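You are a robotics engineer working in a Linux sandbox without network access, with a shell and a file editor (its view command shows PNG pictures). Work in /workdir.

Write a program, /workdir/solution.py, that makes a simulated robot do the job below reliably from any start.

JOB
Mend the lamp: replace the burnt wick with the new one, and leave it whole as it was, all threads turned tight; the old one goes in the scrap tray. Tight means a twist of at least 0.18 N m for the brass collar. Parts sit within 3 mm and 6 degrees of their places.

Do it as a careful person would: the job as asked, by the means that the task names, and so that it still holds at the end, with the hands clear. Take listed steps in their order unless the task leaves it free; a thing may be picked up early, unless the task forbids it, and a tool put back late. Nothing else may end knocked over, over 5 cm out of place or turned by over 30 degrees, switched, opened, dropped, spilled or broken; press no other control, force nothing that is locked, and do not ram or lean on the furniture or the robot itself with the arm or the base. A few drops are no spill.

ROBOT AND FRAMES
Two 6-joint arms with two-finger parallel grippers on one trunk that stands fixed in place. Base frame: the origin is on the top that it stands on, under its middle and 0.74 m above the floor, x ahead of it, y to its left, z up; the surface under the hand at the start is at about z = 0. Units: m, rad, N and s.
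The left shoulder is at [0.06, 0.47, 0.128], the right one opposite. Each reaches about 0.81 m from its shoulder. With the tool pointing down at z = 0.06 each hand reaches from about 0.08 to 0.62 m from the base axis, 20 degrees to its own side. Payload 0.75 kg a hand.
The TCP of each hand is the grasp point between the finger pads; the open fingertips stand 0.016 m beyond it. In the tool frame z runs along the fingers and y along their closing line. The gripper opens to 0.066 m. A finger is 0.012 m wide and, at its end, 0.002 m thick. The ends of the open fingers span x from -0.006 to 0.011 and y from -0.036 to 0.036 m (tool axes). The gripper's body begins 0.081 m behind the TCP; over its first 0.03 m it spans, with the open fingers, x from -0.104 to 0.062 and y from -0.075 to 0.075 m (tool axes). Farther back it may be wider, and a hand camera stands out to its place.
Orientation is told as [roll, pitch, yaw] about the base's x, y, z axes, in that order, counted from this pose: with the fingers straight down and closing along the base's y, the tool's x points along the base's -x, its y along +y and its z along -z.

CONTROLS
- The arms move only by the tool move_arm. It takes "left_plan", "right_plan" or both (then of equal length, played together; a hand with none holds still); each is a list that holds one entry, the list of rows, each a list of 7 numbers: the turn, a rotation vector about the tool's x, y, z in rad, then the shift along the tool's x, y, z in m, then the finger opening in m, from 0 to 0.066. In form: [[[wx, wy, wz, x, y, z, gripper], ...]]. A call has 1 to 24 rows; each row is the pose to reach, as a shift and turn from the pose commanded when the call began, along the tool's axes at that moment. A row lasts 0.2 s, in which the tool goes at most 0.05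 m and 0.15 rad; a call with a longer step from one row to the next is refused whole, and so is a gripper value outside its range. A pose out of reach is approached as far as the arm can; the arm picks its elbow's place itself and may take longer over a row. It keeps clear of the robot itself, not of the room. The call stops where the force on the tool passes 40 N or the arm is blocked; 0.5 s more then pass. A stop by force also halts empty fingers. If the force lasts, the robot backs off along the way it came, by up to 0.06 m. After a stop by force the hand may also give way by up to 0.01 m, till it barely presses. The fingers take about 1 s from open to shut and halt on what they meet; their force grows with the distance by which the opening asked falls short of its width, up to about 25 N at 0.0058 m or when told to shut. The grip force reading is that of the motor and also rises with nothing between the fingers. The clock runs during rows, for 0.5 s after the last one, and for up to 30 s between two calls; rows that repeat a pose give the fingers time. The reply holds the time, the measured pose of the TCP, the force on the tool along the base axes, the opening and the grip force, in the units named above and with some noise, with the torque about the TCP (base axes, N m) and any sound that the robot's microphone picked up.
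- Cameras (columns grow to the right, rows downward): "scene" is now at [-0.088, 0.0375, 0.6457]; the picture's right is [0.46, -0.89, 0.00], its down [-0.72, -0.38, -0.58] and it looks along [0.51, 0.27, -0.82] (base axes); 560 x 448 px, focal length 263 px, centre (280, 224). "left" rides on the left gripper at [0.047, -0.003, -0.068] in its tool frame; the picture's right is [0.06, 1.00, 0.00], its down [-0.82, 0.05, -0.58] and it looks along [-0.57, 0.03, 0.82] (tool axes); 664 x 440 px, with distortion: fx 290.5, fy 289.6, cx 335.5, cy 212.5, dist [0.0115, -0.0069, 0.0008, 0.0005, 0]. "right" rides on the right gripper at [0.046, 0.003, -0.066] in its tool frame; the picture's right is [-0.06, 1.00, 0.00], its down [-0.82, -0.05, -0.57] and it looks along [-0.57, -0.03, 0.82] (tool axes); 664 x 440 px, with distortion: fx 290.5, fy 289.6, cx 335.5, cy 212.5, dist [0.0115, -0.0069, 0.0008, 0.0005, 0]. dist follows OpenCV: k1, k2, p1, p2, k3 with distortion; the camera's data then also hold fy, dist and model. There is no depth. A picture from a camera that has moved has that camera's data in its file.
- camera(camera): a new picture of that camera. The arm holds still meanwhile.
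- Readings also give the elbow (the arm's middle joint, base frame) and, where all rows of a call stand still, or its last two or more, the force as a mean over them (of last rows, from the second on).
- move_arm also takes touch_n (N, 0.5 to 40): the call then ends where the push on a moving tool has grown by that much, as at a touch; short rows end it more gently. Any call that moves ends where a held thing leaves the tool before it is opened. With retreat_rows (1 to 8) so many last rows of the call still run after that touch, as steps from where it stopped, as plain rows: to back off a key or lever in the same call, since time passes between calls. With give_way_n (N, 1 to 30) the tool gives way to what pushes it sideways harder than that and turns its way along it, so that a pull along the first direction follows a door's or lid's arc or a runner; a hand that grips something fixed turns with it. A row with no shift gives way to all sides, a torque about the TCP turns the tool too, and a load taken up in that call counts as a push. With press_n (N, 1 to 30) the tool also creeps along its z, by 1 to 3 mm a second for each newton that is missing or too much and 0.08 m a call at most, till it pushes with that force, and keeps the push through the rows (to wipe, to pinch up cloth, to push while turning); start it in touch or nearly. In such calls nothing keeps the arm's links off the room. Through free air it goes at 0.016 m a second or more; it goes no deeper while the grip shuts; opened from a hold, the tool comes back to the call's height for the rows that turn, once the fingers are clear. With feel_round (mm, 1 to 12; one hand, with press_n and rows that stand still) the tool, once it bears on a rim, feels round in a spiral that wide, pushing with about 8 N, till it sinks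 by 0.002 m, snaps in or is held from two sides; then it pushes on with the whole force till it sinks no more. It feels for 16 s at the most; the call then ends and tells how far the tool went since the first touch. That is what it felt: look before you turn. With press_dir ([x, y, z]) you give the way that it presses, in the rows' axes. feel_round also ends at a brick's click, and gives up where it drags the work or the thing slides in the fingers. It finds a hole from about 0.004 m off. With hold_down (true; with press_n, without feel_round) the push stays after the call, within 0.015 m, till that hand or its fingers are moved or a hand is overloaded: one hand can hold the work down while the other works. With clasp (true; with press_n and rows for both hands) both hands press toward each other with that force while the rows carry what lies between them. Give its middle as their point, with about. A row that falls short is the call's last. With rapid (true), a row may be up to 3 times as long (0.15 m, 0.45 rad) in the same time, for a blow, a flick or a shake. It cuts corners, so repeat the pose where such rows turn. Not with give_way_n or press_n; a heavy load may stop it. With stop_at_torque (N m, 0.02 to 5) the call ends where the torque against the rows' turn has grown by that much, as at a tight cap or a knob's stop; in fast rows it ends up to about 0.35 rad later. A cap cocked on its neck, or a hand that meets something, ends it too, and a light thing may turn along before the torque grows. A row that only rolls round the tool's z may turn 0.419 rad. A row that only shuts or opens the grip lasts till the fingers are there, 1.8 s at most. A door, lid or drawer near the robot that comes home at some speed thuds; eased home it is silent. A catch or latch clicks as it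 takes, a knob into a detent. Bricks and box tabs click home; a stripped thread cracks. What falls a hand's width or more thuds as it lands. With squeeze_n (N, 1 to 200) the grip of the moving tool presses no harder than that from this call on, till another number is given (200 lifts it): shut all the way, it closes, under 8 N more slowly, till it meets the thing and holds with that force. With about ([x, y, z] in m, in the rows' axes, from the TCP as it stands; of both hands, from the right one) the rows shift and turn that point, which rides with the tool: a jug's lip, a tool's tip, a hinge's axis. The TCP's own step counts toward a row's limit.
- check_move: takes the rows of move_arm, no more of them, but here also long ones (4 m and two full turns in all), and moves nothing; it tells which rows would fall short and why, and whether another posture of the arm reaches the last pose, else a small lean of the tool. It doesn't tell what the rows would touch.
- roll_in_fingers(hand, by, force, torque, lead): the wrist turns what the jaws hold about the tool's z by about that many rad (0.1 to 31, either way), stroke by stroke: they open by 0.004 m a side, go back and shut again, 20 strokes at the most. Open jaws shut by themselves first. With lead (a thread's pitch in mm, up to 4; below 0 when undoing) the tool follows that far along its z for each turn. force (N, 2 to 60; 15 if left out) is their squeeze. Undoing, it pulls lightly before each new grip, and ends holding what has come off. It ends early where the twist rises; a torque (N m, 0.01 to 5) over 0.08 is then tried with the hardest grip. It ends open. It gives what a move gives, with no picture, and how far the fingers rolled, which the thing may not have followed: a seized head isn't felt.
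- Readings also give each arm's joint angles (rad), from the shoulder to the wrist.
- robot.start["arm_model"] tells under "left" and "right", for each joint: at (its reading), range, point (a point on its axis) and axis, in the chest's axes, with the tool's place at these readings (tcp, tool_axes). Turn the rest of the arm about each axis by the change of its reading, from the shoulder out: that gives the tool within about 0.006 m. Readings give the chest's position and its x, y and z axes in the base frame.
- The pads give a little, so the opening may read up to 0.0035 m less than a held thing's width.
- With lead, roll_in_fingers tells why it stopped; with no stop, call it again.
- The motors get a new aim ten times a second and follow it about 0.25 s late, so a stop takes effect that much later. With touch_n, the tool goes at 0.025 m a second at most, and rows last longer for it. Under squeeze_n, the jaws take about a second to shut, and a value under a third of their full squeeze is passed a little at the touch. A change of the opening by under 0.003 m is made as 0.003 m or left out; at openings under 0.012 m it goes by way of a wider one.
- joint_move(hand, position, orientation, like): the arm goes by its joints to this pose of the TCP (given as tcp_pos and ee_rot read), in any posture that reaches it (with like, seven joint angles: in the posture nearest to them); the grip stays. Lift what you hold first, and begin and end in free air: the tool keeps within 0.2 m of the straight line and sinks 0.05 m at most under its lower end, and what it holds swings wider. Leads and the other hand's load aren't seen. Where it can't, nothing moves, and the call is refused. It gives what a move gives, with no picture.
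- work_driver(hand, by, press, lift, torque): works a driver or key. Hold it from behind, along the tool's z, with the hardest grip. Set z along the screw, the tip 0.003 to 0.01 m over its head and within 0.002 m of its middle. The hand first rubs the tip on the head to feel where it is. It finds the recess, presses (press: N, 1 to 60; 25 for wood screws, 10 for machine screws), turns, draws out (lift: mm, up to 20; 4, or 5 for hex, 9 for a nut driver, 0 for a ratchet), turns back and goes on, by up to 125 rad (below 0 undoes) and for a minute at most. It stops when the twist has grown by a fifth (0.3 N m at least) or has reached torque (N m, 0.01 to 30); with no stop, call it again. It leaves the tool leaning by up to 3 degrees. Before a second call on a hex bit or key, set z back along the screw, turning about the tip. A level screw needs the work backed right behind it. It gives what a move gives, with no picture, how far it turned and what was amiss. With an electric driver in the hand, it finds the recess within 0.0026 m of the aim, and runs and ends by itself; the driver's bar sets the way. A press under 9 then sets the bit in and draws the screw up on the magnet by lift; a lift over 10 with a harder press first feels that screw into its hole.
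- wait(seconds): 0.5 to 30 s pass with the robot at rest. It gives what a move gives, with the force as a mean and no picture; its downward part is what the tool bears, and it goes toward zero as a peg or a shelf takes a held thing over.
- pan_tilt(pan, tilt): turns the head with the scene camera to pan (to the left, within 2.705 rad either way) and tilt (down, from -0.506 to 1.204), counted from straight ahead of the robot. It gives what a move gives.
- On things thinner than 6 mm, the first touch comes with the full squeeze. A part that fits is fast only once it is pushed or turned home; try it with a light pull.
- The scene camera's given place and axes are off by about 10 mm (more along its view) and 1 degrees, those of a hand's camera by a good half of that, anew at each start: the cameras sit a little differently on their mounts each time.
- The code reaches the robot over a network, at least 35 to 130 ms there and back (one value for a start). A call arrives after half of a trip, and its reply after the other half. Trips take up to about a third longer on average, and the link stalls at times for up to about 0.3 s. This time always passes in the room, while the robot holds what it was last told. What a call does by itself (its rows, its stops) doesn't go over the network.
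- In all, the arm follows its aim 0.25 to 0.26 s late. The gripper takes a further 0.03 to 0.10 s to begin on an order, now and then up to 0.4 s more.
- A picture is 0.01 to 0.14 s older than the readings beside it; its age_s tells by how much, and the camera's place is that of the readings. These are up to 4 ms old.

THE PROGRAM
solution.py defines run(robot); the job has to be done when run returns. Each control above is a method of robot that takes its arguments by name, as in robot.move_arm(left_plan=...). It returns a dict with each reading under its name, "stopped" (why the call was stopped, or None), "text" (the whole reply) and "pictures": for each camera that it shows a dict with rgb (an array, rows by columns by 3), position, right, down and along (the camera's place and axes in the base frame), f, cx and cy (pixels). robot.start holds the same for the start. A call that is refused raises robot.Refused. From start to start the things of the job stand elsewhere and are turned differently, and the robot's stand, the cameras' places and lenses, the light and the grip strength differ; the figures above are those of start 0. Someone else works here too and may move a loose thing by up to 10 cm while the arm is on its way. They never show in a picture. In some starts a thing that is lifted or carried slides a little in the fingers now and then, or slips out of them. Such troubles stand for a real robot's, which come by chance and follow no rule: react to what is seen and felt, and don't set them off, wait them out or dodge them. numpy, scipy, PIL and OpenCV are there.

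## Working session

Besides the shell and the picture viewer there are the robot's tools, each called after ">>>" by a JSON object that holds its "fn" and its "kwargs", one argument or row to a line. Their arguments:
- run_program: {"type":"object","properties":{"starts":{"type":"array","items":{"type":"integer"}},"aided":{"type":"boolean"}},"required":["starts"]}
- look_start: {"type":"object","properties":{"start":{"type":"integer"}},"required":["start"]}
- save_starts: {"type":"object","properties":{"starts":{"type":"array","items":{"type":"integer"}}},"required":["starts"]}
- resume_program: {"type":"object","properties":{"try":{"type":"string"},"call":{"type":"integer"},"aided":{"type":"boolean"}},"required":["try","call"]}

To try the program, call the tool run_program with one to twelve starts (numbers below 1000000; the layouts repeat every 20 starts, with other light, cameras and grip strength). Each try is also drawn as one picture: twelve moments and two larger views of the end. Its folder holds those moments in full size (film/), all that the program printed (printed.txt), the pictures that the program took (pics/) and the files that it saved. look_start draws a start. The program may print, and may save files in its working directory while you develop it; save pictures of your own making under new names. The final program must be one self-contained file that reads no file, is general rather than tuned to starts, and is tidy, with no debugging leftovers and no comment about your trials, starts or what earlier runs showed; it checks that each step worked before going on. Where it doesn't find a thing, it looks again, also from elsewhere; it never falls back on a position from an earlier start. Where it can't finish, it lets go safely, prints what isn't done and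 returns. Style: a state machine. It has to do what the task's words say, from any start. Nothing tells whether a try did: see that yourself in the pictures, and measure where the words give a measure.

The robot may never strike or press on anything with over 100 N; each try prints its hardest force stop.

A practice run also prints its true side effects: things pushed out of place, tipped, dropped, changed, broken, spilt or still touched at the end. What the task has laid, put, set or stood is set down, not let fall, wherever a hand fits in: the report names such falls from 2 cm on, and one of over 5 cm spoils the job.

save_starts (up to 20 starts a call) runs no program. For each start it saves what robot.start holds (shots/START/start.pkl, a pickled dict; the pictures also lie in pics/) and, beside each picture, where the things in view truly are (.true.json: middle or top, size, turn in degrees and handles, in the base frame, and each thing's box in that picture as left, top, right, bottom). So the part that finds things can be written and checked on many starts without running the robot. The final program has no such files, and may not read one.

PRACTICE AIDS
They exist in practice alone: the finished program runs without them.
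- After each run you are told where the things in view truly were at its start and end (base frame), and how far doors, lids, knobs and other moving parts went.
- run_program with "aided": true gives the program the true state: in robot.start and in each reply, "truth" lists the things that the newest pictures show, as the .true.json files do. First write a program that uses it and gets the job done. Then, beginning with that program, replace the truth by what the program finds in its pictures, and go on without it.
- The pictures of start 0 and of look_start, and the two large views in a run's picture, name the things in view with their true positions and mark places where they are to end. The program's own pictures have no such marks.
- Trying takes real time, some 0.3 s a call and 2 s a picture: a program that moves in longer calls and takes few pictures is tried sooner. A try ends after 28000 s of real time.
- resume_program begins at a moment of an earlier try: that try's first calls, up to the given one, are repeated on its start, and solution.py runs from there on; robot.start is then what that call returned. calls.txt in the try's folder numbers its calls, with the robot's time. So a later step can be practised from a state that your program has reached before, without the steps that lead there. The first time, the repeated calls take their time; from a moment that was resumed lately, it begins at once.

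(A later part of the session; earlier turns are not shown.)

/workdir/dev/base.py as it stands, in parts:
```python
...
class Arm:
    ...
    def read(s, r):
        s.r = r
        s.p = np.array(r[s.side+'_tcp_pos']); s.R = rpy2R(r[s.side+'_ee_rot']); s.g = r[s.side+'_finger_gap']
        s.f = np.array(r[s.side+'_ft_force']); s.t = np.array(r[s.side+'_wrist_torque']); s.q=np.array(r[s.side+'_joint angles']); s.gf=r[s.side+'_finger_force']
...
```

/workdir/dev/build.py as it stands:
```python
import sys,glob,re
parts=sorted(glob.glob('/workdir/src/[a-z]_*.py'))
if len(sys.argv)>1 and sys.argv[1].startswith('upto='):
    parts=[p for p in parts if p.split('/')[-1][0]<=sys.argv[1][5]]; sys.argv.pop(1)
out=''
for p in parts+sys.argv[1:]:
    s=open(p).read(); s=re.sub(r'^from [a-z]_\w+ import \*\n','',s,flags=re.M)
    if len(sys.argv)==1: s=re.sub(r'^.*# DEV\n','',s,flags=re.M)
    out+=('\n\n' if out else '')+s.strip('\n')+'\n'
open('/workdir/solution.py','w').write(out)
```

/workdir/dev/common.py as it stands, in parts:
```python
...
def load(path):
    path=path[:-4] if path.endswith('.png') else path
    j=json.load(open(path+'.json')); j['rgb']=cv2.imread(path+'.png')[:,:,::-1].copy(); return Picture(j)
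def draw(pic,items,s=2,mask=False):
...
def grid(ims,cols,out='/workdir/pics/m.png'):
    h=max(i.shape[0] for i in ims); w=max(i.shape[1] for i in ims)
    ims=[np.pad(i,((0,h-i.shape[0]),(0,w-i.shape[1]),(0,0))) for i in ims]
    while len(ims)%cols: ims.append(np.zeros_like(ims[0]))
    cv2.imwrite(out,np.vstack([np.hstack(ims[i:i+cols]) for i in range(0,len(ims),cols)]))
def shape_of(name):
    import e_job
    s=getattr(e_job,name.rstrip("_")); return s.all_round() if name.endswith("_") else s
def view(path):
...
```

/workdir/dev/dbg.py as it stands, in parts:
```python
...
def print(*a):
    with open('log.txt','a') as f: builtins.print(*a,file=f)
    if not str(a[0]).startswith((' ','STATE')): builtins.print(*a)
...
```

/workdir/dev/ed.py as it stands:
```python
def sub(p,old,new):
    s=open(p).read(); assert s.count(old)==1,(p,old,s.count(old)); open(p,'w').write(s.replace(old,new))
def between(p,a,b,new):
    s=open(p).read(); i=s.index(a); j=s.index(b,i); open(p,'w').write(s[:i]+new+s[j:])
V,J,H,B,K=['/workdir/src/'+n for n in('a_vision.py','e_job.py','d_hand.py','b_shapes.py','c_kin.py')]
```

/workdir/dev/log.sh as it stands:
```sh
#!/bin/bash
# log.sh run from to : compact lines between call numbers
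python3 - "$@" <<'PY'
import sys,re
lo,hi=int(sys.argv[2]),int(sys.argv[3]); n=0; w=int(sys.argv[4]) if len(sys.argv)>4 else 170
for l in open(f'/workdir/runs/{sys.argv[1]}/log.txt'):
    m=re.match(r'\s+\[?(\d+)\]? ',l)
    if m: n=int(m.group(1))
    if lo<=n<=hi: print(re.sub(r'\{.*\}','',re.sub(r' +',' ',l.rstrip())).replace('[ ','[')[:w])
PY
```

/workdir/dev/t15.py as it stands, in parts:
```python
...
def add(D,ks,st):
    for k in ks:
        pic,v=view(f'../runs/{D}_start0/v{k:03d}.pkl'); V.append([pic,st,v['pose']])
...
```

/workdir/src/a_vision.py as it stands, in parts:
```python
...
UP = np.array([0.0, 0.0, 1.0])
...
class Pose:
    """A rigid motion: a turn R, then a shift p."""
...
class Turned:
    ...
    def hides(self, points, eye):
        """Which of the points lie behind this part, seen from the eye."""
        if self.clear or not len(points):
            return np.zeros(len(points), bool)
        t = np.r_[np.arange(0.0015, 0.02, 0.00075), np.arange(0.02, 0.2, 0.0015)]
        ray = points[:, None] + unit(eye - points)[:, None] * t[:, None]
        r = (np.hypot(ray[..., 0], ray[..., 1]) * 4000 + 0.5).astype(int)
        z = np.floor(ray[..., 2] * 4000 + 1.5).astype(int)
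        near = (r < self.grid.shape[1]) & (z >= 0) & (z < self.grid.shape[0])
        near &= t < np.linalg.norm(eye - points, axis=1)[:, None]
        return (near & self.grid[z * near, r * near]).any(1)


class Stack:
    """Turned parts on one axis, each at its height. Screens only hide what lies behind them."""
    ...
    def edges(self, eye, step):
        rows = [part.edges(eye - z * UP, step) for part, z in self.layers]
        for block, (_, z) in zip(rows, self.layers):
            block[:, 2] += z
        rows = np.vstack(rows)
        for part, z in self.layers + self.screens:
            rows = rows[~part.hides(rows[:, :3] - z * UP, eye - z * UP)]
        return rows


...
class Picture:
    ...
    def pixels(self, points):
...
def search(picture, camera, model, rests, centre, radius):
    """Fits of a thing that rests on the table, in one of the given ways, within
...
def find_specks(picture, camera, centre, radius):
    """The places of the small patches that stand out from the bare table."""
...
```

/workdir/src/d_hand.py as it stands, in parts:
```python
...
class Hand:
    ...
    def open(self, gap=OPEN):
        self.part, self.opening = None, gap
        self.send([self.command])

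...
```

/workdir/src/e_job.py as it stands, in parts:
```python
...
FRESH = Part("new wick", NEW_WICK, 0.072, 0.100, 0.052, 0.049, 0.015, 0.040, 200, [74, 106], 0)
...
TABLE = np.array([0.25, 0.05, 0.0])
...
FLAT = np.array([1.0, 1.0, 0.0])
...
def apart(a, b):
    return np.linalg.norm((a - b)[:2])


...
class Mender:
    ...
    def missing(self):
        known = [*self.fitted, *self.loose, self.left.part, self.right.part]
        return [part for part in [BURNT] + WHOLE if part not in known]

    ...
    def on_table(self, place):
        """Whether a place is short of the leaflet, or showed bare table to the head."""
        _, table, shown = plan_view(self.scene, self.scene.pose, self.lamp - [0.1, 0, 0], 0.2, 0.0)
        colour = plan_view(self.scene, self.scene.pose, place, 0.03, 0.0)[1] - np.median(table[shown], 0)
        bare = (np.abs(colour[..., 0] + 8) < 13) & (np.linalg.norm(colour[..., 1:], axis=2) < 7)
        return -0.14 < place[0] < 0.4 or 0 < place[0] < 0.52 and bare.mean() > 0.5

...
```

```bash
cd /workdir && dev/log.sh 029_start24 0 22 190; echo ...; dev/log.sh 029_start24 150 182 190; echo; dev/log.sh 029_start25 15 24 190; dev/log.sh 029_start25 376 386 190
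```

```text
STATE survey call 0
 1 r survey n=13 p=[280.4 -438.9 302.3] ax=[-0.3 -0.0] s=0.00 gap=65.9 b=-2.7 tz=0.02 | NEW(49, -126) z0 y144 t0 | CONE(295, 50) z107 y-90 t0 | CHIM(295, 50) z107 y-90 t0 | COL(295, 50) z91 
 2 l survey n=8 p=[238.8 459.6 303.9] ax=[-0.2 0.0] s=0.01 gap=65.9 b=-1.9 tz=0.07
 RED [247.5 348.0 0.0]
STATE lift_off call 3
 4 l reach_for.travel n=18 p=[295.4 37.6 271.1] ax=[0.1 0.2] s=-0.00 gap=65.9 b=-1.6 tz=0.02
 5 l reach_for.travel n=1 p=[300.9 39.5 272.1] ax=[-0.1 0.3] s=-0.00 gap=65.9 b=-0.9 tz=0.04
 [6] BASE m=0.43 s=0.44 n=152 at=[295.9 49.3 0.4] d=[-0.6 8.7 0.4] tilt=[-0.0 0.7]
 [6] BASE m=0.44 s=0.44 n=152 at=[295.9 49.3 0.6] d=[-0.1 0.2 0.5] tilt=[-0.0 0.8]
 [6] BASE m=0.26 s=0.35 n=160 at=[352.6 4.6 -42.0] d=[17.7 -10.3 -31.2] tilt=[0.3 2.7]
TROUBLE 6 the lamp is not where it was
STATE retreat call 6
 7 l retreat.back_off n=1 p=[301.4 39.8 273.7] ax=[0.0 0.2] s=-0.00 gap=65.9 b=0.1 tz=-0.01
 8 l stand_aside.travel n=18 p=[240.0 460.1 279.7] ax=[0.2 -0.2] s=-0.01 gap=65.9 b=-3.2 tz=-0.01
 9 l stand_aside.travel n=1 p=[240.5 460.8 279.0] ax=[-0.2 -0.1] s=-0.01 gap=65.9 b=-3.5 tz=-0.03
STATE survey call 9
STATE lift_off call 10
 11 l reach_for.travel n=18 p=[297.6 37.7 271.7] ax=[0.3 0.1] s=0.00 gap=65.9 b=-0.3 tz=0.00
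 12 l reach_for.travel n=1 p=[298.9 37.8 270.5] ax=[-0.1 0.2] s=-0.00 gap=65.9 b=-6.8 tz=0.03
 [13] BASE m=0.46 s=0.46 n=151 at=[295.5 48.4 -1.1] d=[-0.6 7.7 -1.1] tilt=[-0.1 0.6]
 [13] BASE m=0.46 s=0.46 n=151 at=[295.5 48.4 -1.0] d=[-0.0 0.0 0.0] tilt=[-0.1 0.6]
 [13] BASE m=0.14 s=0.22 n=25 at=[284.8 130.4 0.8] d=[0.3 0.2 0.7] tilt=[0.0 -0.0]
 [13] CHIMNEY m=0.68 s=0.69 n=218 at=[296.5 50.9 108.1] d=[1.1 1.4 2.2] tilt=[0.7 0.9]
 14 l reach_for.travel n=1 p=[299.0 54.7 275.0] ax=[-0.1 -0.0] s=0.00 gap=65.9 b=-3.0 tz=-0.04
 [15] BASE m=0.58 s=0.59 n=133 at=[295.0 54.3 2.1] d=[0.6 0.4 2.1] tilt=[-0.0 1.0]
 [15] CHIMNEY m=0.70 s=0.71 n=226 at=[296.0 55.3 109.3] d=[1.1 -0.7 -2.0] tilt=[0.7 0.2]
 16 l reach_for.settle n=1 p=[299.1 56.7 264.9] ax=[0.1 0.2] s=0.00 gap=65.9 b=-2.6 tz=0.02
 [17] BASE m=0.61 s=0.61 n=133 at=[295.5 58.8 0.8] d=[0.3 -0.7 0.1] tilt=[-0.1 0.6]
 [17] CHIMNEY m=0.72 s=0.73 n=237 at=[296.4 58.8 108.1] d=[1.0 -0.9 0.1] tilt=[0.7 -0.4]
 18 l grasp.reach_for n=7 p=[299.0 57.9 218.0] ax=[-0.1 0.0] s=-0.01 gap=65.9 b=-0.5 tz=0.02
 [19] BASE m=0.47 s=0.47 n=132 at=[295.8 59.9 0.5] d=[0.5 -1.4 -0.0] tilt=[-0.3 0.7]
 [19] BASE m=0.47 s=0.47 n=134 at=[295.9 59.8 0.5] d=[0.0 -0.0 0.0] tilt=[-0.4 0.9]
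 [19] BASE m=0.16 s=0.18 n=36 at=[290.8 151.2 0.2] d=[-0.2 -0.1 0.1] tilt=[-0.2 1.0]
 [19] CHIMNEY m=0.39 s=0.43 n=324 at=[298.9 56.4 107.0] d=[3.6 -4.8 -0.8] tilt=[-0.1 0.6]
 [19] CHIMNEY m=0.62 s=0.62 n=328 at=[296.5 59.9 107.6] d=[1.3 -1.3 -0.2] tilt=[0.8 -0.8]
 [19] CHIMNEY m=0.52 s=0.59 n=326 at=[297.2 59.5 107.5] d=[2.0 -1.8 -12.4] tilt=[0.5 -0.6]
 [19] CHIMNEY m=0.20 s=0.22 n=377 at=[294.0 53.1 129.6] d=[-1.2 -8.3 -2.2] tilt=[-2.3 4.7]
 20 l reach_for.settle n=1 p=[298.1 58.6 218.0] ax=[0.0 0.1] s=0.01 gap=65.9 b=-2.6 tz=-0.01
 [21] BASE m=0.49 s=0.49 n=128 at=[294.6 63.8 0.3] d=[0.6 -0.4 -0.0] tilt=[-0.3 0.3]
 [21] BASE m=0.50 s=0.50 n=128 at=[294.7 63.6 0.3] d=[0.0 -0.0 0.0] tilt=[-0.5 0.5]
 [21] BASE m=0.15 s=0.19 n=31 at=[288.7 156.3 0.1] d=[0.7 0.2 0.0] tilt=[-0.3 0.1]
 [21] CHIMNEY m=0.62 s=0.65 n=328 at=[295.4 63.0 107.2] d=[1.4 -1.4 -0.1] tilt=[0.9 -1.2]
 22 l shut.relax n=1 p=[297.4 59.2 217.7] ax=[-0.1 0.1] s=0.01 gap=65.9 b=-3.6 tz=-0.04
...
 150 l scrap.travel n=12 p=[233.3 355.7 270.6] ax=[0.2 -0.3] s=-0.01 gap=13.7 b=-2.5 tz=0.02 | OLD(228, 354) z221 y-64 t1
 151 l scrap.travel n=1 p=[235.1 357.1 269.0] ax=[-0.5 0.2] s=-0.01 gap=13.7 b=-2.1 tz=0.00 | OLD(230, 355) z220 y-64 t0
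 [152] kept s=0.57 at=[232.9 358.5 218.8] d=[0.1 0.0 0.1] tilt=[0.5 0.0]
 [152] OLD_WICK m=0.57 s=0.57 n=146 at=[232.8 358.5 218.8] d=[0.1 0.0 0.1] tilt=[0.5 0.0]
 [152] OLD_WICK m=0.52 s=0.58 n=141 at=[231.4 359.4 216.4] d=[-1.4 0.9 8.7] tilt=[3.5 -1.6]
 [152] OLD_WICK m=0.27 s=0.30 n=127 at=[233.9 357.9 202.8] d=[1.1 -0.6 6.2] tilt=[1.7 -0.9]
 [152] OLD_WICK m=0.24 s=0.29 n=110 at=[238.8 355.6 187.8] d=[6.1 -2.9 2.1] tilt=[-3.0 2.0]
 RED [249.4 370.6 0.0]
 [153] kept s=0.57 at=[232.8 358.5 218.8] d=[0.1 0.0 0.1] tilt=[0.5 0.0]
 [153] OLD_WICK m=0.57 s=0.59 n=144 at=[231.5 359.3 216.5] d=[-1.3 0.8 -2.1] tilt=[3.4 -1.6]
 [153] OLD_WICK m=0.53 s=0.59 n=144 at=[231.4 359.4 216.4] d=[-1.4 0.9 8.8] tilt=[3.5 -1.6]
 [153] OLD_WICK m=0.25 s=0.31 n=128 at=[233.2 358.5 205.9] d=[0.4 -0.0 9.2] tilt=[2.2 -1.2]
 [153] OLD_WICK m=0.26 s=0.30 n=108 at=[238.8 355.5 188.5] d=[6.0 -3.0 2.8] tilt=[-3.2 2.1]
 154 l set_down.travel n=5 p=[250.5 368.9 127.2] ax=[-0.0 0.3] s=0.00 gap=13.7 b=-1.6 tz=0.01 | OLD(246, 367) z78 y-58 t0
 155 l set_down.travel n=2 p=[251.7 368.9 94.4] ax=[-0.1 0.0] s=-0.00 gap=13.7 b=-1.4 tz=0.01 | OLD(247, 367) z45 y-58 t0
 [156] kept s=0.55 at=[249.7 370.0 44.3] d=[-0.0 0.0 0.3] tilt=[0.0 0.2]
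 [156] OLD_WICK m=0.58 s=0.58 n=147 at=[249.2 370.7 44.8] d=[-0.4 0.7 0.8] tilt=[0.1 -0.3]
 [156] OLD_WICK m=0.49 s=0.56 n=144 at=[248.1 370.7 41.8] d=[-1.6 0.7 8.8] tilt=[3.4 -1.2]
 [156] OLD_WICK m=0.26 s=0.31 n=129 at=[250.4 369.9 30.8] d=[0.8 -0.1 8.8] tilt=[1.6 -0.9]
 [156] OLD_WICK m=0.23 s=0.28 n=115 at=[254.3 368.3 16.0] d=[4.6 -1.7 5.0] tilt=[-0.9 0.4]
 157 l scrap.set_down n=4 p=[251.9 369.2 63.5] ax=[-0.1 0.0] s=-0.01 gap=13.7 b=-1.0 tz=-0.02 | OLD(248, 368) z14 y-58 t0
 158 l set_down.lower n=1 p=[252.0 368.5 59.4] ax=[0.1 0.2] s=0.00 gap=13.7 b=-2.3 tz=0.04 | OLD(248, 367) z10 y-58 t0
 159 l set_down.lower n=1 p=[251.9 369.0 56.7] ax=[-0.1 0.3] s=0.00 gap=13.7 b=-1.8 tz=0.03 | OLD(248, 368) z7 y-58 t0
 160 l set_down.lower n=1 p=[252.0 369.0 56.4] ax=[0.0 0.2] s=0.00 gap=13.7 b=-3.2 tz=0.04
 161 l set_down.lower n=1 p=[251.2 369.2 53.5] ax=[-0.1 0.3] s=0.00 gap=13.7 b=-2.3 tz=-0.02 | OLD(247, 368) z4 y-58 t0
 162 l set_down.lower n=1 p=[251.2 369.2 53.2] ax=[-0.1 0.3] s=0.00 gap=13.7 b=1.1 tz=-0.04
 163 l set_down.lower n=1 p=[252.5 368.9 53.3] ax=[0.3 0.2] s=-0.00 gap=13.7 b=11.3 tz=0.02 | OLD(248, 368) z4 y-59 t1
 164 l let_go.relax n=1 p=[252.6 368.9 53.3] ax=[0.3 0.2] s=-0.00 gap=13.7 b=0.8 tz=0.06 | OLD(248, 367) z4 y-59 t1
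 165 l let_go.open n=1 p=[252.8 368.8 53.4] ax=[0.3 0.2] s=-0.00 gap=39.7 b=-1.8 tz=-0.01 | OLD(248, 368) z4 y-59 t0
 166 l set_down.let_go n=6 p=[252.4 369.3 105.5] ax=[0.4 0.2] s=-0.00 gap=39.7 b=-8.5 tz=0.02
 [167] OLD_WICK m=0.75 s=0.75 n=133 at=[249.3 371.5 2.0] d=[-1.2 1.3 -1.2] tilt=[0.5 -0.4]
STATE pick_up call 167
 168 l stand_aside.travel n=8 p=[241.2 460.4 279.2] ax=[0.1 -0.1] s=-0.00 gap=65.5 b=-2.5 tz=0.05
 169 l stand_aside.travel n=1 p=[239.9 460.0 281.3] ax=[-0.2 0.0] s=-0.00 gap=65.5 b=-8.0 tz=-0.02
 170 r reach_for.travel n=9 p=[222.0 -214.9 118.0] ax=[0.4 0.0] s=-0.01 gap=65.9 b=-1.4 tz=0.02
 171 r reach_for.travel n=1 p=[221.4 -212.0 117.7] ax=[-0.1 -0.3] s=0.00 gap=65.9 b=-1.3 tz=0.02
 [172] NEW_WICK m=0.26 s=0.28 n=126 at=[226.5 -219.7 13.0] d=[6.8 -5.0 13.0] tilt=[-1.5 -2.8]
 [172] NEW_WICK m=0.28 s=0.29 n=56 at=[235.8 -279.9 -5.8] d=[1.7 -0.5 -5.6] tilt=[-0.3 0.1]
 [172] NEW_WICK m=0.26 s=0.26 n=126 at=[226.7 -220.7 11.3] d=[-0.3 -0.6 5.3] tilt=[-1.5 -1.7]
TROUBLE 172 the new wick does not stand where it did
STATE retreat call 172
STATE seek call 172
 173 r recognise.travel n=6 p=[211.5 -226.7 270.5] ax=[0.0 -0.2] s=0.00 gap=65.9 b=-7.7 tz=0.00
 [174] NEW_WICK_ m=0.74 s=0.74 n=66 at=[52.1 -106.0 -6.0] d=[-0.4 0.6 -1.3] tilt=[-1.2 -0.8]
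 [174] NEW_WICK_ m=0.51 s=0.51 n=64 at=[29.7 -83.0 8.9] d=[0.8 -0.0 0.6] tilt=[37.2 -39.6]
 [174] NEW_WICK_ m=0.49 s=0.49 n=52 at=[69.1 -125.6 27.6] d=[0.8 -0.2 1.0] tilt=[-37.2 41.3]
 [174] NEW_WICK_ m=0.29 s=0.29 n=67 at=[235.6 -213.3 -0.4] d=[0.1 0.1 -0.0] tilt=[-0.5 -0.6]
 175 r recognise.travel n=7 p=[50.3 -120.0 121.0] ax=[-0.2 0.2] s=0.00 gap=65.9 b=-1.5 tz=-0.01
 176 r recognise.travel n=1 p=[53.6 -122.5 118.6] ax=[0.0 -0.3] s=-0.00 gap=65.9 b=-2.9 tz=-0.01
 [177] NEW_WICK_ m=0.79 s=0.79 n=114 at=[43.6 -114.9 -7.0] d=[-0.0 0.0 -0.3] tilt=[-0.7 -0.6]
 [177] NEW_WICK_ m=0.27 s=0.27 n=130 at=[49.3 -146.0 18.9] d=[0.5 0.7 -2.2] tilt=[-11.5 54.3]
 [177] NEW_WICK_ m=0.24 s=0.24 n=160 at=[32.6 -80.8 6.8] d=[0.0 -0.2 0.2] tilt=[16.8 -52.8]
 [177] NEW_WICK_ m=0.19 s=0.19 n=142 at=[31.4 -122.3 9.0] d=[0.3 -0.2 -0.4] tilt=[39.1 39.9]
STATE pick_up call 177
 178 r reach_for.travel n=24 p=[46.4 -119.9 109.2] ax=[0.3 -0.3] s=2.31 gap=65.9 b=-0.6 tz=0.00
 179 r reach_for.travel n=5 p=[44.4 -115.3 110.7] ax=[0.2 0.3] s=2.79 gap=65.9 b=-1.7 tz=0.02
 180 r reach_for.travel n=1 p=[44.5 -118.7 110.3] ax=[0.2 -0.2] s=2.79 gap=65.9 b=-2.4 tz=0.04
 [181] NEW_WICK m=0.77 s=0.78 n=122 at=[44.5 -120.6 -4.7] d=[1.6 -5.1 2.3] tilt=[-0.0 -2.0]
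 182 r reach_for.travel n=18 p=[47.1 -131.0 98.5] ax=[0.1 0.1] s=1.19 gap=65.9 b=-1.9 tz=-0.02

 15 l shut.relax n=1 p=[295.4 104.9 217.7] ax=[-0.1 0.1] s=0.00 gap=66.0 b=-4.9 tz=-0.03
 16 l grasp.shut n=1 p=[295.5 104.8 217.6] ax=[-0.1 0.1] s=0.00 gap=36.4 b=-4.1 tz=0.01 
 17 l lift_off.draw_out n=7 p=[295.7 104.6 267.7] ax=[-0.0 0.2] s=0.01 gap=10.4 b=-5.1 tz=-0.03 stopped in row 7 (left hand): the held thing left the tool; | CHIM(295, 101) z107 y-90 t0
TROUBLE 17 the glass chimney slipped out of the fingers
STATE retreat call 17
 18 l back_off.open n=1 p=[295.7 104.6 267.7] ax=[-0.0 0.2] s=0.01 gap=30.7 b=-3.7 tz=-0.04
STATE seek call 18
 19 l seek.travel n=1 p=[291.6 110.4 285.1] ax=[0.3 -0.6] s=0.00 gap=65.7 b=-8.2 tz=0.03
 [20] BASE m=0.71 s=0.72 n=135 at=[292.1 109.6 -0.5] d=[-0.3 0.3 -1.2] tilt=[0.0 -0.1]
 [20] CHIMNEY m=0.71 s=0.71 n=206 at=[292.1 110.2 107.2] d=[-0.1 0.7 0.7] tilt=[0.9 -0.9]
STATE lift_off call 20
 21 l reach_for.travel n=1 p=[293.3 107.7 272.2] ax=[0.1 -0.3] s=0.01 gap=65.7 b=-0.6 tz=0.01
 [22] BASE m=0.69 s=0.69 n=138 at=[292.5 109.5 -0.0] d=[-0.1 0.4 0.1] tilt=[-0.0 0.0]
 [22] CHIMNEY m=0.70 s=0.71 n=219 at=[292.8 109.8 107.7] d=[0.4 0.3 -0.0] tilt=[0.7 -0.8]
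 23 l reach_for.settle n=1 p=[295.5 104.9 265.3] ax=[0.1 -0.3] s=0.01 gap=65.7 b=-1.4 tz=0.00
 [24] BASE m=0.67 s=0.67 n=137 at=[292.4 109.1 0.3] d=[0.1 -0.5 0.3] tilt=[-0.2 0.2]
 [24] CHIMNEY m=0.71 s=0.72 n=229 at=[292.9 109.2 107.9] d=[0.7 -0.1 -0.1] tilt=[0.6 -0.8]
 376 l shut.relax n=1 p=[306.9 241.0 110.6] ax=[-0.3 -0.0] s=-0.00 gap=65.7 b=-3.1 tz=0.00
 377 l grasp.shut n=1 p=[306.9 240.6 110.6] ax=[-0.3 -0.2] s=-0.01 gap=36.4 b=-1.3 tz=0.00  | CHIM(304, 239) z0 y-78 t1
 378 l pick_up n=4 p=[306.8 240.6 133.7] ax=[-0.6 0.0] s=-0.00 gap=36.4 b=-9.0 tz=-0.02 | CHIM(304, 240) z23 y-78 t1
STATE fit call 378
 379 l fit.travel n=9 p=[306.7 240.5 219.7] ax=[-0.4 -0.3] s=-0.00 gap=0.0 b=-2.9 tz=0.00 stopped in row 5 (left hand): the held thing left the tool; | CHIM(306, 240) z0 y-82 t0
TROUBLE 379 the glass chimney slipped out of the fingers
STATE retreat call 379
STATE seek call 379
 380 l recognise.travel n=3 p=[295.0 250.8 273.8] ax=[0.6 -0.3] s=0.01 gap=66.0 b=-8.1 tz=-0.01
 [381] CHIMNEY_ m=0.61 s=0.61 n=235 at=[305.7 245.2 -1.0] d=[0.0 0.0 -0.0] tilt=[0.3 -0.5]
 [381] CHIMNEY_ m=0.41 s=0.41 n=142 at=[421.2 -6.3 30.3] d=[0.5 -0.8 -1.4] tilt=[4.8 56.6]
 [381] CHIMNEY_ m=0.37 s=0.37 n=106 at=[458.2 311.4 34.3] d=[0.4 0.0 -0.9] tilt=[-11.7 -55.6]
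 [381] CHIMNEY_ m=0.41 s=0.42 n=114 at=[436.6 186.1 33.0] d=[-4.5 0.8 -1.3] tilt=[9.5 56.2]
 382 l recognise.travel n=6 p=[295.9 254.6 167.5] ax=[0.3 -0.5] s=-0.01 gap=66.0 b=-1.3 tz=-0.03
 [383] CHIMNEY_ m=0.60 s=0.60 n=319 at=[306.4 244.1 0.4] d=[-0.1 0.0 0.0] tilt=[0.3 -0.4]
 [383] CHIMNEY_ m=0.33 s=0.33 n=150 at=[326.2 222.6 37.4] d=[-0.4 0.4 1.4] tilt=[-49.0 29.5]
 [383] CHIMNEY_ m=0.31 s=0.31 n=144 at=[236.9 312.6 45.8] d=[-2.5 0.3 3.4] tilt=[40.5 -39.6]
 [383] CHIMNEY_ m=0.27 s=0.27 n=217 at=[374.0 158.3 37.6] d=[0.1 0.1 0.2] tilt=[-28.6 49.1]
STATE pick_up call 383
 384 l reach_for.travel n=3 p=[308.9 241.1 166.6] ax=[-0.3 0.3] s=0.01 gap=66.0 b=-1.8 tz=0.02
 385 l reach_for.travel n=1 p=[309.3 240.9 164.7] ax=[-0.1 0.0] s=-0.00 gap=66.0 b=-0.8 tz=0.02
 [386] CHIMNEY m=0.71 s=0.71 n=220 at=[306.3 243.7 0.4] d=[-0.8 0.4 0.0] tilt=[0.2 -0.5]
```

```bash
cd /workdir/dev && cat t28.py | head -40; python3 t28.py ../runs/029_start24 6 19 && cat > t42.py <<'EOF'
import re,glob,collections,numpy as np
R=collections.defaultdict(list)
for d in sorted(glob.glob('/workdir/runs/0[123][0-9]_start*/log.txt')):
    run=d.split('/')[-2]
    if int(run[:3])<19 or 20<=int(run[:3])<=26: continue
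    best={}; state=None
    for l in open(d):
        if l.startswith('STATE'): state=l.split()[1]
        m=re.match(r'\s+\[(\d+)\] (\w+) m=(-?[\d.]+) s=([\d.]+) n=(\d+)',l)
        if m and m.group(2)!='kept':
            k=(int(m.group(1)),m.group(2),state); best[k]=max(best.get(k,-1),float(m.group(3)))
    for (n,name,state),v in best.items(): R[name].append((v,run,n,state))
for name,v in R.items():
    v.sort(); print(name,len(v),'median',v[len(v)//2][0],[(a,b[1:3]+'/'+b[9:],c,d[:4]) for a,b,c,d in v[:14]])
EOF
python3 t42.py
```

```text
from common import *
from e_job import *
# montage of views with fits drawn, cropped round the fitted thing
D=sys.argv[1]; ims=[]
for k in sys.argv[2:]:
    pic,v=view(f'{D}/v{int(k):03d}.pkl'); pic.slot=(v['mount'],v['gap'])
    L,S,pose,guess,m=[f for f in v['fits'] if f[0][0][0]!='BASE' or len(v['fits'])==1][0]
    model=Stack(*[(shape_of(a),z) for a,z in L],screens=[(shape_of(a),z) for a,z in S])
    P=Pose(*pose); pic.free[:]=1
    c=pic.pixels(P(UP*model.height/2)); s=3
    for items in ([],[(model,P)]):
        im=np.pad(draw(pic,items,s),((300,300),(300,300),(0,0))); x,y=np.int32(c*s)+300
        im=im[y-200:y+200,x-160:x+160].copy(); cv2.putText(im,f'{k} {m:.2f}',(4,14),0,0.5,(0,255,0),1); ims.append(im)
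grid(ims,4)Traceback (most recent call last):
  File "/workdir/dev/t28.py", line 7, in <module>
    L,S,pose,guess,m=[f for f in v['fits'] if f[0][0][0]!='BASE' or len(v['fits'])==1][0]
                     ~~~~~~~~~~~~~~~~~~~~~~~~~~~~~~~~~~~~~~~~~~~~~~~~~~~~~~~~~~~~~~~~~^^^
IndexError: list index out of range
python3.13: can't open file '/workdir/dev/t42.py': [Errno 2] No such file or directory
```

View /workdir/dev/pics/m.png

```text
The path /workdir/dev/pics/m.png does not exist. Please provide a valid path.
```

```bash
cd /workdir/dev && cat common.py | head -50; cat > t42.py <<'EOF'
import re,glob,collections,numpy as np
R=collections.defaultdict(list)
for d in sorted(glob.glob('/workdir/runs/0*_start*/log.txt')):
    run=d.split('/')[-2]
    if int(run[:3])<19 or 20<=int(run[:3])<=26: continue
    best={}; state=None
    for l in open(d):
        if l.startswith('STATE'): state=l.split()[1]
        m=re.match(r'\s+\[(\d+)\] (\w+) m=(-?[\d.]+) s=([\d.]+) n=(\d+)',l)
        if m and m.group(2)!='kept':
            k=(int(m.group(1)),m.group(2),state); best[k]=max(best.get(k,-1),float(m.group(3)))
    for (n,name,state),v in best.items(): R[name].append((v,run,n,state))
for name,v in R.items():
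    v.sort(); print(name,len(v),'median',v[len(v)//2][0],' '.join(f"{a}@{b[1:3]}/{b[9:]}:{c}{d[:4]}" for a,b,c,d in v[:14]))
EOF
python3 t42.py
```

```text
import sys,json,pickle,glob,os
sys.path.insert(0,'/workdir/src')
from a_vision import *
np.set_printoptions(suppress=True,linewidth=200,precision=3)
R0=np.diag([-1.,1,-1])
def rpy2R(r): return Rotation.from_euler('xyz', r).as_matrix() @ R0
def load(path):
    path=path[:-4] if path.endswith('.png') else path
    j=json.load(open(path+'.json')); j['rgb']=cv2.imread(path+'.png')[:,:,::-1].copy(); return Picture(j)
def draw(pic,items,s=2,mask=False):
    im=(255*(pic.rgb[:,:,::-1]/255.)**0.7).astype(np.uint8)
    if mask: im[pic.free==0]=im[pic.free==0]//2+np.array([60,0,60],np.uint8)
    im=cv2.resize(im,None,fx=s,fy=s,interpolation=cv2.INTER_CUBIC)
    for model,pose in items:
        _,at,n,cue=pic.trace(model,pose)
        if not len(at): continue
        off,c=pic.snap(at,n,cue,1)
        for u,o,k in zip(at,off,c): cv2.circle(im,tuple(np.int32(((u+.5)*s-.5)*16)),12,(0,255,0) if abs(o)<0.8 and k>1.5 else (255,0,255),-1,cv2.LINE_AA,4)
    return im
def grid(ims,cols,out='/workdir/pics/m.png'):
    h=max(i.shape[0] for i in ims); w=max(i.shape[1] for i in ims)
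    ims=[np.pad(i,((0,h-i.shape[0]),(0,w-i.shape[1]),(0,0))) for i in ims]
    while len(ims)%cols: ims.append(np.zeros_like(ims[0]))
    cv2.imwrite(out,np.vstack([np.hstack(ims[i:i+cols]) for i in range(0,len(ims),cols)]))
def shape_of(name):
    import e_job
    s=getattr(e_job,name.rstrip("_")); return s.all_round() if name.endswith("_") else s
def view(path):
    v=pickle.load(open(path,'rb')); R=v['cam'][0]
    pic=Picture(dict(rgb=v['rgb'],f=v['f'][0],fy=v['f'][1],cx=v['centre'][0],cy=v['centre'][1],dist=v['dist'],right=R[:,0],down=R[:,1],along=R[:,2],position=v['cam'][1]))
    pic.free=np.unpackbits(v['free'])[:pic.free.size].reshape(pic.free.shape).copy()
    v['mount']=Pose(*v['mount'])
    for k in ('pose','guess'):
        if k in v: v[k]=Pose(*v[k])
    return pic,v
BASE 1071 median 0.75 0.44@29/24:6lift 0.46@29/24:13lift 0.47@29/24:19lift 0.5@27/5:11lift 0.5@29/24:21lift 0.52@27/5:9lift 0.53@29/25:147lift 0.55@19/10:25lift 0.55@19/10:34lift 0.55@19/10:36lift 0.55@27/10:10lift 0.55@29/24:85unsc 0.56@19/10:9lift 0.56@19/10:17lift
CHIMNEY 341 median 0.66 0.22@19/12:334seek 0.3@19/12:329pick 0.35@19/10:25lift 0.38@19/10:17lift 0.4@19/10:9lift 0.44@19/15:349fit 0.49@19/15:13lift 0.5@19/12:9lift 0.5@19/15:10lift 0.5@19/15:21park 0.51@19/12:350fit 0.52@19/10:44park 0.52@19/12:19park 0.52@19/15:344pick
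CONE 283 median 0.72 0.18@27/10:39park 0.48@19/12:292pick 0.52@19/12:54park 0.55@19/12:295pick 0.56@19/15:57park 0.56@19/15:299pick 0.57@19/15:297pick 0.57@29/27:58park 0.58@19/12:297pick 0.58@27/5:59park 0.58@29/27:311pick 0.59@27/13:51park 0.59@29/27:309pick 0.6@19/10:79park
COLLAR 760 median 0.66 0.07@19/17:113pick 0.07@19/17:124pick 0.15@19/17:169pick 0.22@19/17:128seek 0.23@19/17:107seek 0.23@19/17:118seek 0.29@19/17:180pick 0.35@19/17:162pick 0.5@19/12:95unsc 0.5@19/12:238tigh 0.5@19/12:248tigh 0.5@19/15:270tigh 0.5@27/5:250fit 0.51@19/12:77unsc
OLD_WICK 185 median 0.65 0.46@19/12:131lift 0.46@29/27:137lift 0.49@29/27:141lift 0.51@19/12:134lift 0.51@29/27:145lift 0.52@19/12:146scra 0.52@19/13:126lift 0.52@19/13:131lift 0.52@27/13:125lift 0.53@19/10:158lift 0.53@19/15:133lift 0.53@19/19:134scra 0.53@27/19:157scra 0.53@27/5:143scra
NEW_WICK 276 median 0.68 0.27@19/15:159pick 0.28@29/24:172pick 0.39@19/15:162seek 0.52@27/5:198fit 0.54@19/12:199fit 0.54@27/5:228fit 0.55@19/19:165pass 0.55@27/19:190pass 0.56@19/11:168pass 0.56@19/13:167pick 0.56@19/15:186fit 0.56@27/13:159pick 0.56@27/5:193pick 0.57@19/12:164pick
COLLAR_ 6 median 0.78 0.72@27/7:207seek 0.74@27/17:263seek 0.76@27/17:248seek 0.78@27/7:209seek 0.8@27/17:251seek 0.8@27/17:265seek
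CONE_ 2 median 0.74 0.69@27/7:314seek 0.74@27/7:316seek
NEW_WICK_ 2 median 0.79 0.74@29/24:174seek 0.79@29/24:177seek
CHIMNEY_ 2 median 0.61 0.6@29/25:383seek 0.61@29/25:381seek
```

```bash
cd /workdir/dev && cat > t43.py <<'EOF'
from common import *
from e_job import *
# t43 RUN/idx[:k] ... : draw k-th fit of a view
ims=[]
for arg in sys.argv[1:]:
    run,k=arg.split('/'); k,_,which=k.partition(':')
    pic,v=view(f'/workdir/runs/{run}/v{int(k):03d}.pkl'); pic.slot=(v['mount'],v['gap'])
    L,S,pose,guess,m=v['fits'][int(which or 0)]
    model=Stack(*[(shape_of(a),z) for a,z in L],screens=[(shape_of(a),z) for a,z in S])
    P=Pose(*pose)
    c=pic.pixels(P(UP*model.height/2)); s=3
    for items in ([],[(model,P)]):
        im=np.pad(draw(pic,items,s),((400,400),(400,400),(0,0))); x,y=np.int32(c*s)+400
        im=im[y-170:y+210,x-290:x+290].copy(); cv2.putText(im,f'{k} {m:.2f}',(4,14),0,0.5,(0,255,0),1); ims.append(im)
grid(ims,2)
EOF
python3 t43.py 029_start24/6 029_start24/19 027_start5/11
```

```text
(no output)
```

View /workdir/pics/m.png

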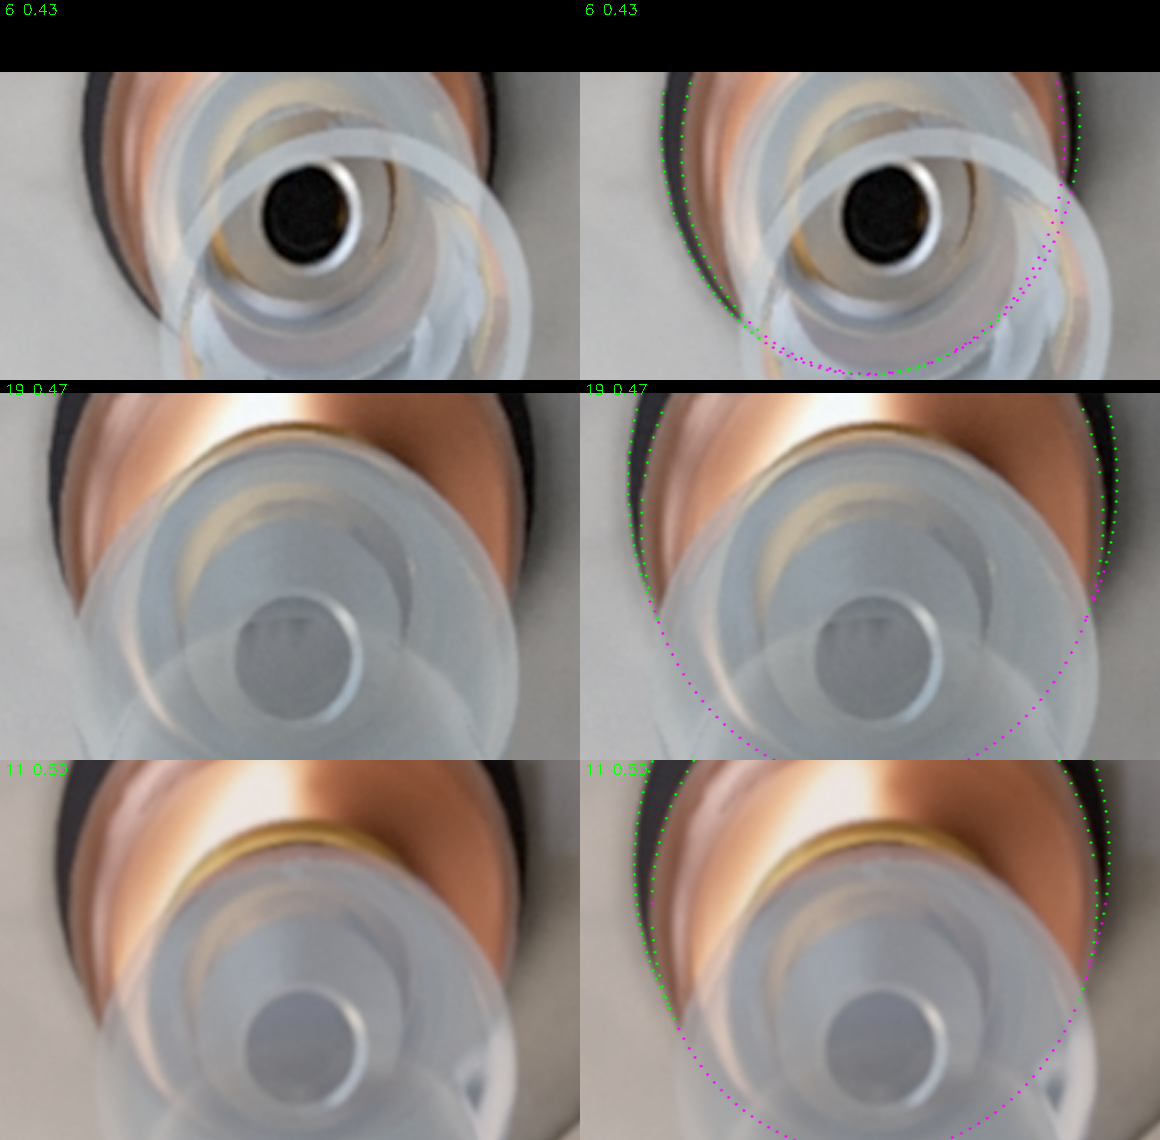

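```bash
cd /workdir/dev && cat > /tmp/e.py <<'EOF'
from ed import *
sub(V,"        if self.clear or not len(points):\n            return np.zeros(len(points), bool)\n","")
sub(V,"        for part, z in self.layers + self.screens:\n","        for part, z in self.screens + (() if self.clear else self.layers):\n")
EOF
PYTHONPATH=. python3 /tmp/e.py && cat > t44.py <<'EOF'
from common import *
from e_job import *
import re
for d in sorted(glob.glob('/workdir/runs/019_*')+glob.glob('/workdir/runs/027_*')+glob.glob('/workdir/runs/029_*')):
    sc=sorted(glob.glob(d+'/pics/*scene.png'))
    if len(sc)<2: continue
    m=re.search(r'NEW\((-?\d+), (-?\d+)\)',open(d+'/log.txt').read())
    true=np.array([int(m[1]),int(m[2]),0])/1000 if m else np.zeros(3)
    pic=load(sc[1])
    fits=search(pic,pic.pose,FRESH.model,[Pose()],TABLE,0.33)
    print(d[14:],true[:2],' '.join(f"{'*' if apart((pic.pose@f.pose).p,true)<0.04 else ''}{f.merit:.2f}/{f.count}@{np.int32((pic.pose@f.pose).p[:2]*1000)}" for f in fits[:4]))
EOF
python3 t44.py
```

```text
019_start10 [ 0.263 -0.082] *0.78/40@[288 -79] 0.53/40@[ 244 -154] 0.49/40@[-25   7] 0.45/42@[ 245 -211]
019_start11 [ 0.087 -0.101] *0.79/38@[  93 -113] 0.50/44@[437  64] 0.49/40@[ 225 -119] 0.48/44@[524 236]
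019_start12 [ 0.272 -0.01 ] *0.76/40@[282 -11] 0.57/42@[578 212] 0.55/42@[510 197] 0.55/40@[ 227 -111]
019_start13 [ 0.226 -0.041] *0.66/38@[230 -41] 0.61/40@[520  48] 0.58/42@[567 210] 0.58/38@[ 226 -112]
019_start14 [ 0.326 -0.093] *0.79/42@[ 344 -107] 0.64/42@[500 284] 0.59/42@[565   5] 0.52/42@[533 156]
019_start15 [ 0.151 -0.008] 0.67/40@[ 222 -192] *0.65/36@[151   1] 0.56/42@[446 344] 0.50/42@[459 229]
019_start16 [ 0.189 -0.011] *0.69/40@[194  -3] 0.56/42@[452 347] 0.55/40@[222 -99] 0.51/42@[441 239]
019_start17 [ 0.092 -0.024] *0.63/34@[95 -6] 0.56/38@[224 -96] 0.53/40@[340 182] 0.52/42@[493 380]
019_start18 [ 0.183 -0.013] *0.71/40@[176 -32] 0.59/44@[463 297] 0.52/44@[536 193] 0.50/40@[ 210 -126]
019_start19 [ 0.315 -0.063] *0.81/40@[324 -58] 0.57/40@[ 224 -201] 0.56/42@[340  58] 0.54/44@[465 194]
027_start10 [ 0.263 -0.082] *0.78/40@[288 -79] 0.53/40@[ 244 -154] 0.49/40@[-25   7] 0.45/42@[ 245 -211]
027_start13 [ 0.226 -0.041] *0.66/38@[230 -41] 0.61/40@[520  48] 0.58/42@[567 210] 0.58/38@[ 226 -112]
027_start17 [ 0.092 -0.024] *0.63/34@[95 -6] 0.56/38@[224 -96] 0.53/40@[340 182] 0.52/42@[493 380]
027_start19 [ 0.315 -0.063] *0.80/40@[324 -58] 0.57/40@[ 224 -201] 0.57/42@[340  58] 0.56/44@[465 194]
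027_start20 [0.294 0.007] *0.75/40@[301  15] 0.56/40@[ 225 -107] 0.52/42@[459  54] 0.50/42@[445 327]
027_start22 [0.208 0.009] *0.78/40@[203  17] 0.53/42@[565 235] 0.52/40@[ 212 -102] 0.52/42@[502  66]
027_start23 [ 0.325 -0.057] *0.76/40@[342 -53] 0.52/40@[ 232 -108] 0.51/42@[465 150] 0.51/42@[339 174]
027_start5 [ 0.14  -0.133] *0.71/38@[ 141 -132] 0.62/40@[ 223 -151] 0.53/40@[ 222 -215] 0.50/42@[445 322]
027_start7 [0.263 0.016] *0.83/40@[274  28] 0.62/42@[552 211] 0.58/40@[285 169] 0.53/40@[232 -98]
029_start24 [ 0.049 -0.126] 0.71/40@[ 219 -214] *0.68/34@[  47 -137] 0.61/42@[521 183] 0.59/42@[476 302]
029_start25 [ 0.14  -0.133] *0.64/36@[ 155 -131] 0.60/40@[ 231 -151] 0.55/40@[ 232 -212] 0.52/42@[484 200]
029_start26 [ 0.108 -0.109] *0.72/38@[ 122 -100] 0.58/44@[438 204] 0.57/40@[ 221 -192] 0.51/44@[398 316]
029_start27 [0.263 0.016] *0.65/40@[271  29] 0.56/42@[554  54] 0.53/42@[347 181] 0.52/40@[31 37]
```

```bash
cd /workdir/dev && cat > t44.py <<'EOF'
from common import *
from e_job import *
import re
seen=set()
for d in sorted(glob.glob('/workdir/runs/01[5-9]_*')+glob.glob('/workdir/runs/02[789]_*')+glob.glob('/workdir/runs/0[3-9]*_*')):
    sc=sorted(glob.glob(d+'/pics/*scene.png'))
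    if len(sc)<2 or d[18:] in seen or not os.path.exists(d+'/log.txt'): continue
    m=re.search(r'NEW\((-?\d+), (-?\d+)\)',open(d+'/log.txt').read())
    if not m: continue
    seen.add(d[18:])
    true=np.array([int(m[1]),int(m[2]),0])/1000
    pic=load(sc[1])
    fits=search(pic,pic.pose,FRESH.model,[Pose()],TABLE,0.33)
    specks=find_specks(pic,pic.pose,TABLE,0.45)
    def near(p): return min([apart(p,s) for s in specks]+[1])
    print(d[14:],true[:2],len(specks),' '.join(f"{'*' if apart((pic.pose@f.pose).p,true)<0.04 else ''}{f.merit:.2f}@{np.int32((pic.pose@f.pose).p[:2]*1000)}d{near((pic.pose@f.pose).p)*1000:.0f}" for f in fits[:4]))
EOF
python3 t44.py
```

```text
017_start0 [0.294 0.007] 11 *0.78@[297   8]d8 0.58@[440  49]d138 0.57@[331 167]d156 0.54@[ 222 -111]d149
017_start3 [ 0.325 -0.057] 10 *0.80@[324 -53]d6 0.62@[525 177]d147 0.60@[337 168]d186 0.56@[428 138]d174
017_start4 [ 0.049 -0.126] 14 *0.67@[  52 -125]d8 0.65@[ 219 -197]d183 0.54@[460 306]d64 0.53@[566 209]d131
017_start5 [ 0.14  -0.133] 14 *0.71@[ 141 -132]d8 0.62@[ 223 -151]d82 0.53@[ 222 -215]d118 0.50@[445 322]d24
017_start6 [ 0.108 -0.109] 10 *0.73@[ 110 -111]d7 0.70@[ 219 -208]d146 0.55@[447 196]d137 0.54@[447  10]d57
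017_start7 [0.263 0.016] 11 *0.83@[274  28]d7 0.62@[552 211]d79 0.58@[285 169]d135 0.53@[232 -98]d140
017_start8 [ 0.237 -0.131] 8 *0.74@[ 231 -124]d268 0.48@[448 311]d57 0.47@[560 215]d73 0.45@[491  36]d100
017_start9 [ 0.338 -0.013] 10 *0.77@[356   6]d7 0.53@[294 173]d175 0.51@[234 -93]d165 0.48@[562 217]d108
019_start10 [ 0.263 -0.082] 4 *0.78@[288 -79]d7 0.53@[ 244 -154]d94 0.49@[-25   7]d293 0.45@[ 245 -211]d146
019_start11 [ 0.087 -0.101] 9 *0.79@[  93 -113]d8 0.50@[437  64]d164 0.49@[ 225 -119]d128 0.48@[524 236]d68
019_start12 [ 0.272 -0.01 ] 10 *0.76@[282 -11]d7 0.57@[578 212]d46 0.55@[510 197]d38 0.55@[ 227 -111]d121
019_start13 [ 0.226 -0.041] 13 *0.66@[230 -41]d261 0.61@[520  48]d173 0.58@[567 210]d113 0.58@[ 226 -112]d283
019_start14 [ 0.326 -0.093] 6 *0.79@[ 344 -107]d10 0.64@[500 284]d39 0.59@[565   5]d223 0.52@[533 156]d108
019_start15 [ 0.151 -0.008] 13 0.67@[ 222 -192]d210 *0.65@[151   1]d7 0.56@[446 344]d66 0.50@[459 229]d167
019_start16 [ 0.189 -0.011] 12 *0.69@[194  -3]d7 0.56@[452 347]d73 0.55@[222 -99]d105 0.51@[441 239]d173
019_start17 [ 0.092 -0.024] 19 *0.63@[95 -6]d7 0.56@[224 -96]d29 0.53@[340 182]d44 0.52@[493 380]d57
019_start18 [ 0.183 -0.013] 16 *0.71@[176 -32]d8 0.59@[463 297]d63 0.52@[536 193]d56 0.50@[ 210 -126]d106
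019_start19 [ 0.315 -0.063] 12 *0.81@[324 -58]d9 0.57@[ 224 -201]d183 0.56@[340  58]d80 0.54@[465 194]d5
027_start20 [0.294 0.007] 19 *0.75@[301  15]d7 0.56@[ 225 -107]d152 0.52@[459  54]d108 0.50@[445 327]d48
027_start22 [0.208 0.009] 10 *0.78@[203  17]d7 0.53@[565 235]d55 0.52@[ 212 -102]d126 0.52@[502  66]d183
027_start23 [ 0.325 -0.057] 13 *0.76@[342 -53]d8 0.52@[ 232 -108]d130 0.51@[465 150]d159 0.51@[339 174]d182
029_start24 [ 0.049 -0.126] 10 0.71@[ 219 -214]d189 *0.68@[  47 -137]d8 0.61@[521 183]d170 0.59@[476 302]d66
029_start25 [ 0.14  -0.133] 9 *0.64@[ 155 -131]d7 0.60@[ 231 -151]d78 0.55@[ 232 -212]d115 0.52@[484 200]d18
029_start26 [ 0.108 -0.109] 13 *0.72@[ 122 -100]d8 0.58@[438 204]d13 0.57@[ 221 -192]d140 0.51@[398 316]d65
029_start27 [0.263 0.016] 13 *0.65@[271  29]d6 0.56@[554  54]d206 0.53@[347 181]d72 0.52@[31 37]d21
```

```bash
cd /workdir/dev && cat > /tmp/e.py <<'EOF'
from ed import *
between(J,"        if FRESH in self.missing():\n            for fit in search","        return self.decide\n\n    def seek",'''        if FRESH in self.missing():
            specks, choices = find_specks(self.scene, self.scene.pose, TABLE, 0.45), []
            for fit in search(self.scene, self.scene.pose, FRESH.model, [Pose()], TABLE, 0.33):
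                place = (self.scene.pose @ fit.pose).p * FLAT
                if fit.merit > 0.5 and apart(place, self.lamp) > 0.07 and self.on_table(place):
                    choices.append((fit.merit + 0.15 * any(apart(place, speck) < 0.012 for speck in specks), *place))
            if choices:
                self.loose[FRESH] = Pose(p=max(choices)[1:])
''')
EOF
PYTHONPATH=. python3 /tmp/e.py && cd .. && python3 dev/build.py dev/dbg.py
```

```text
(no output)
```

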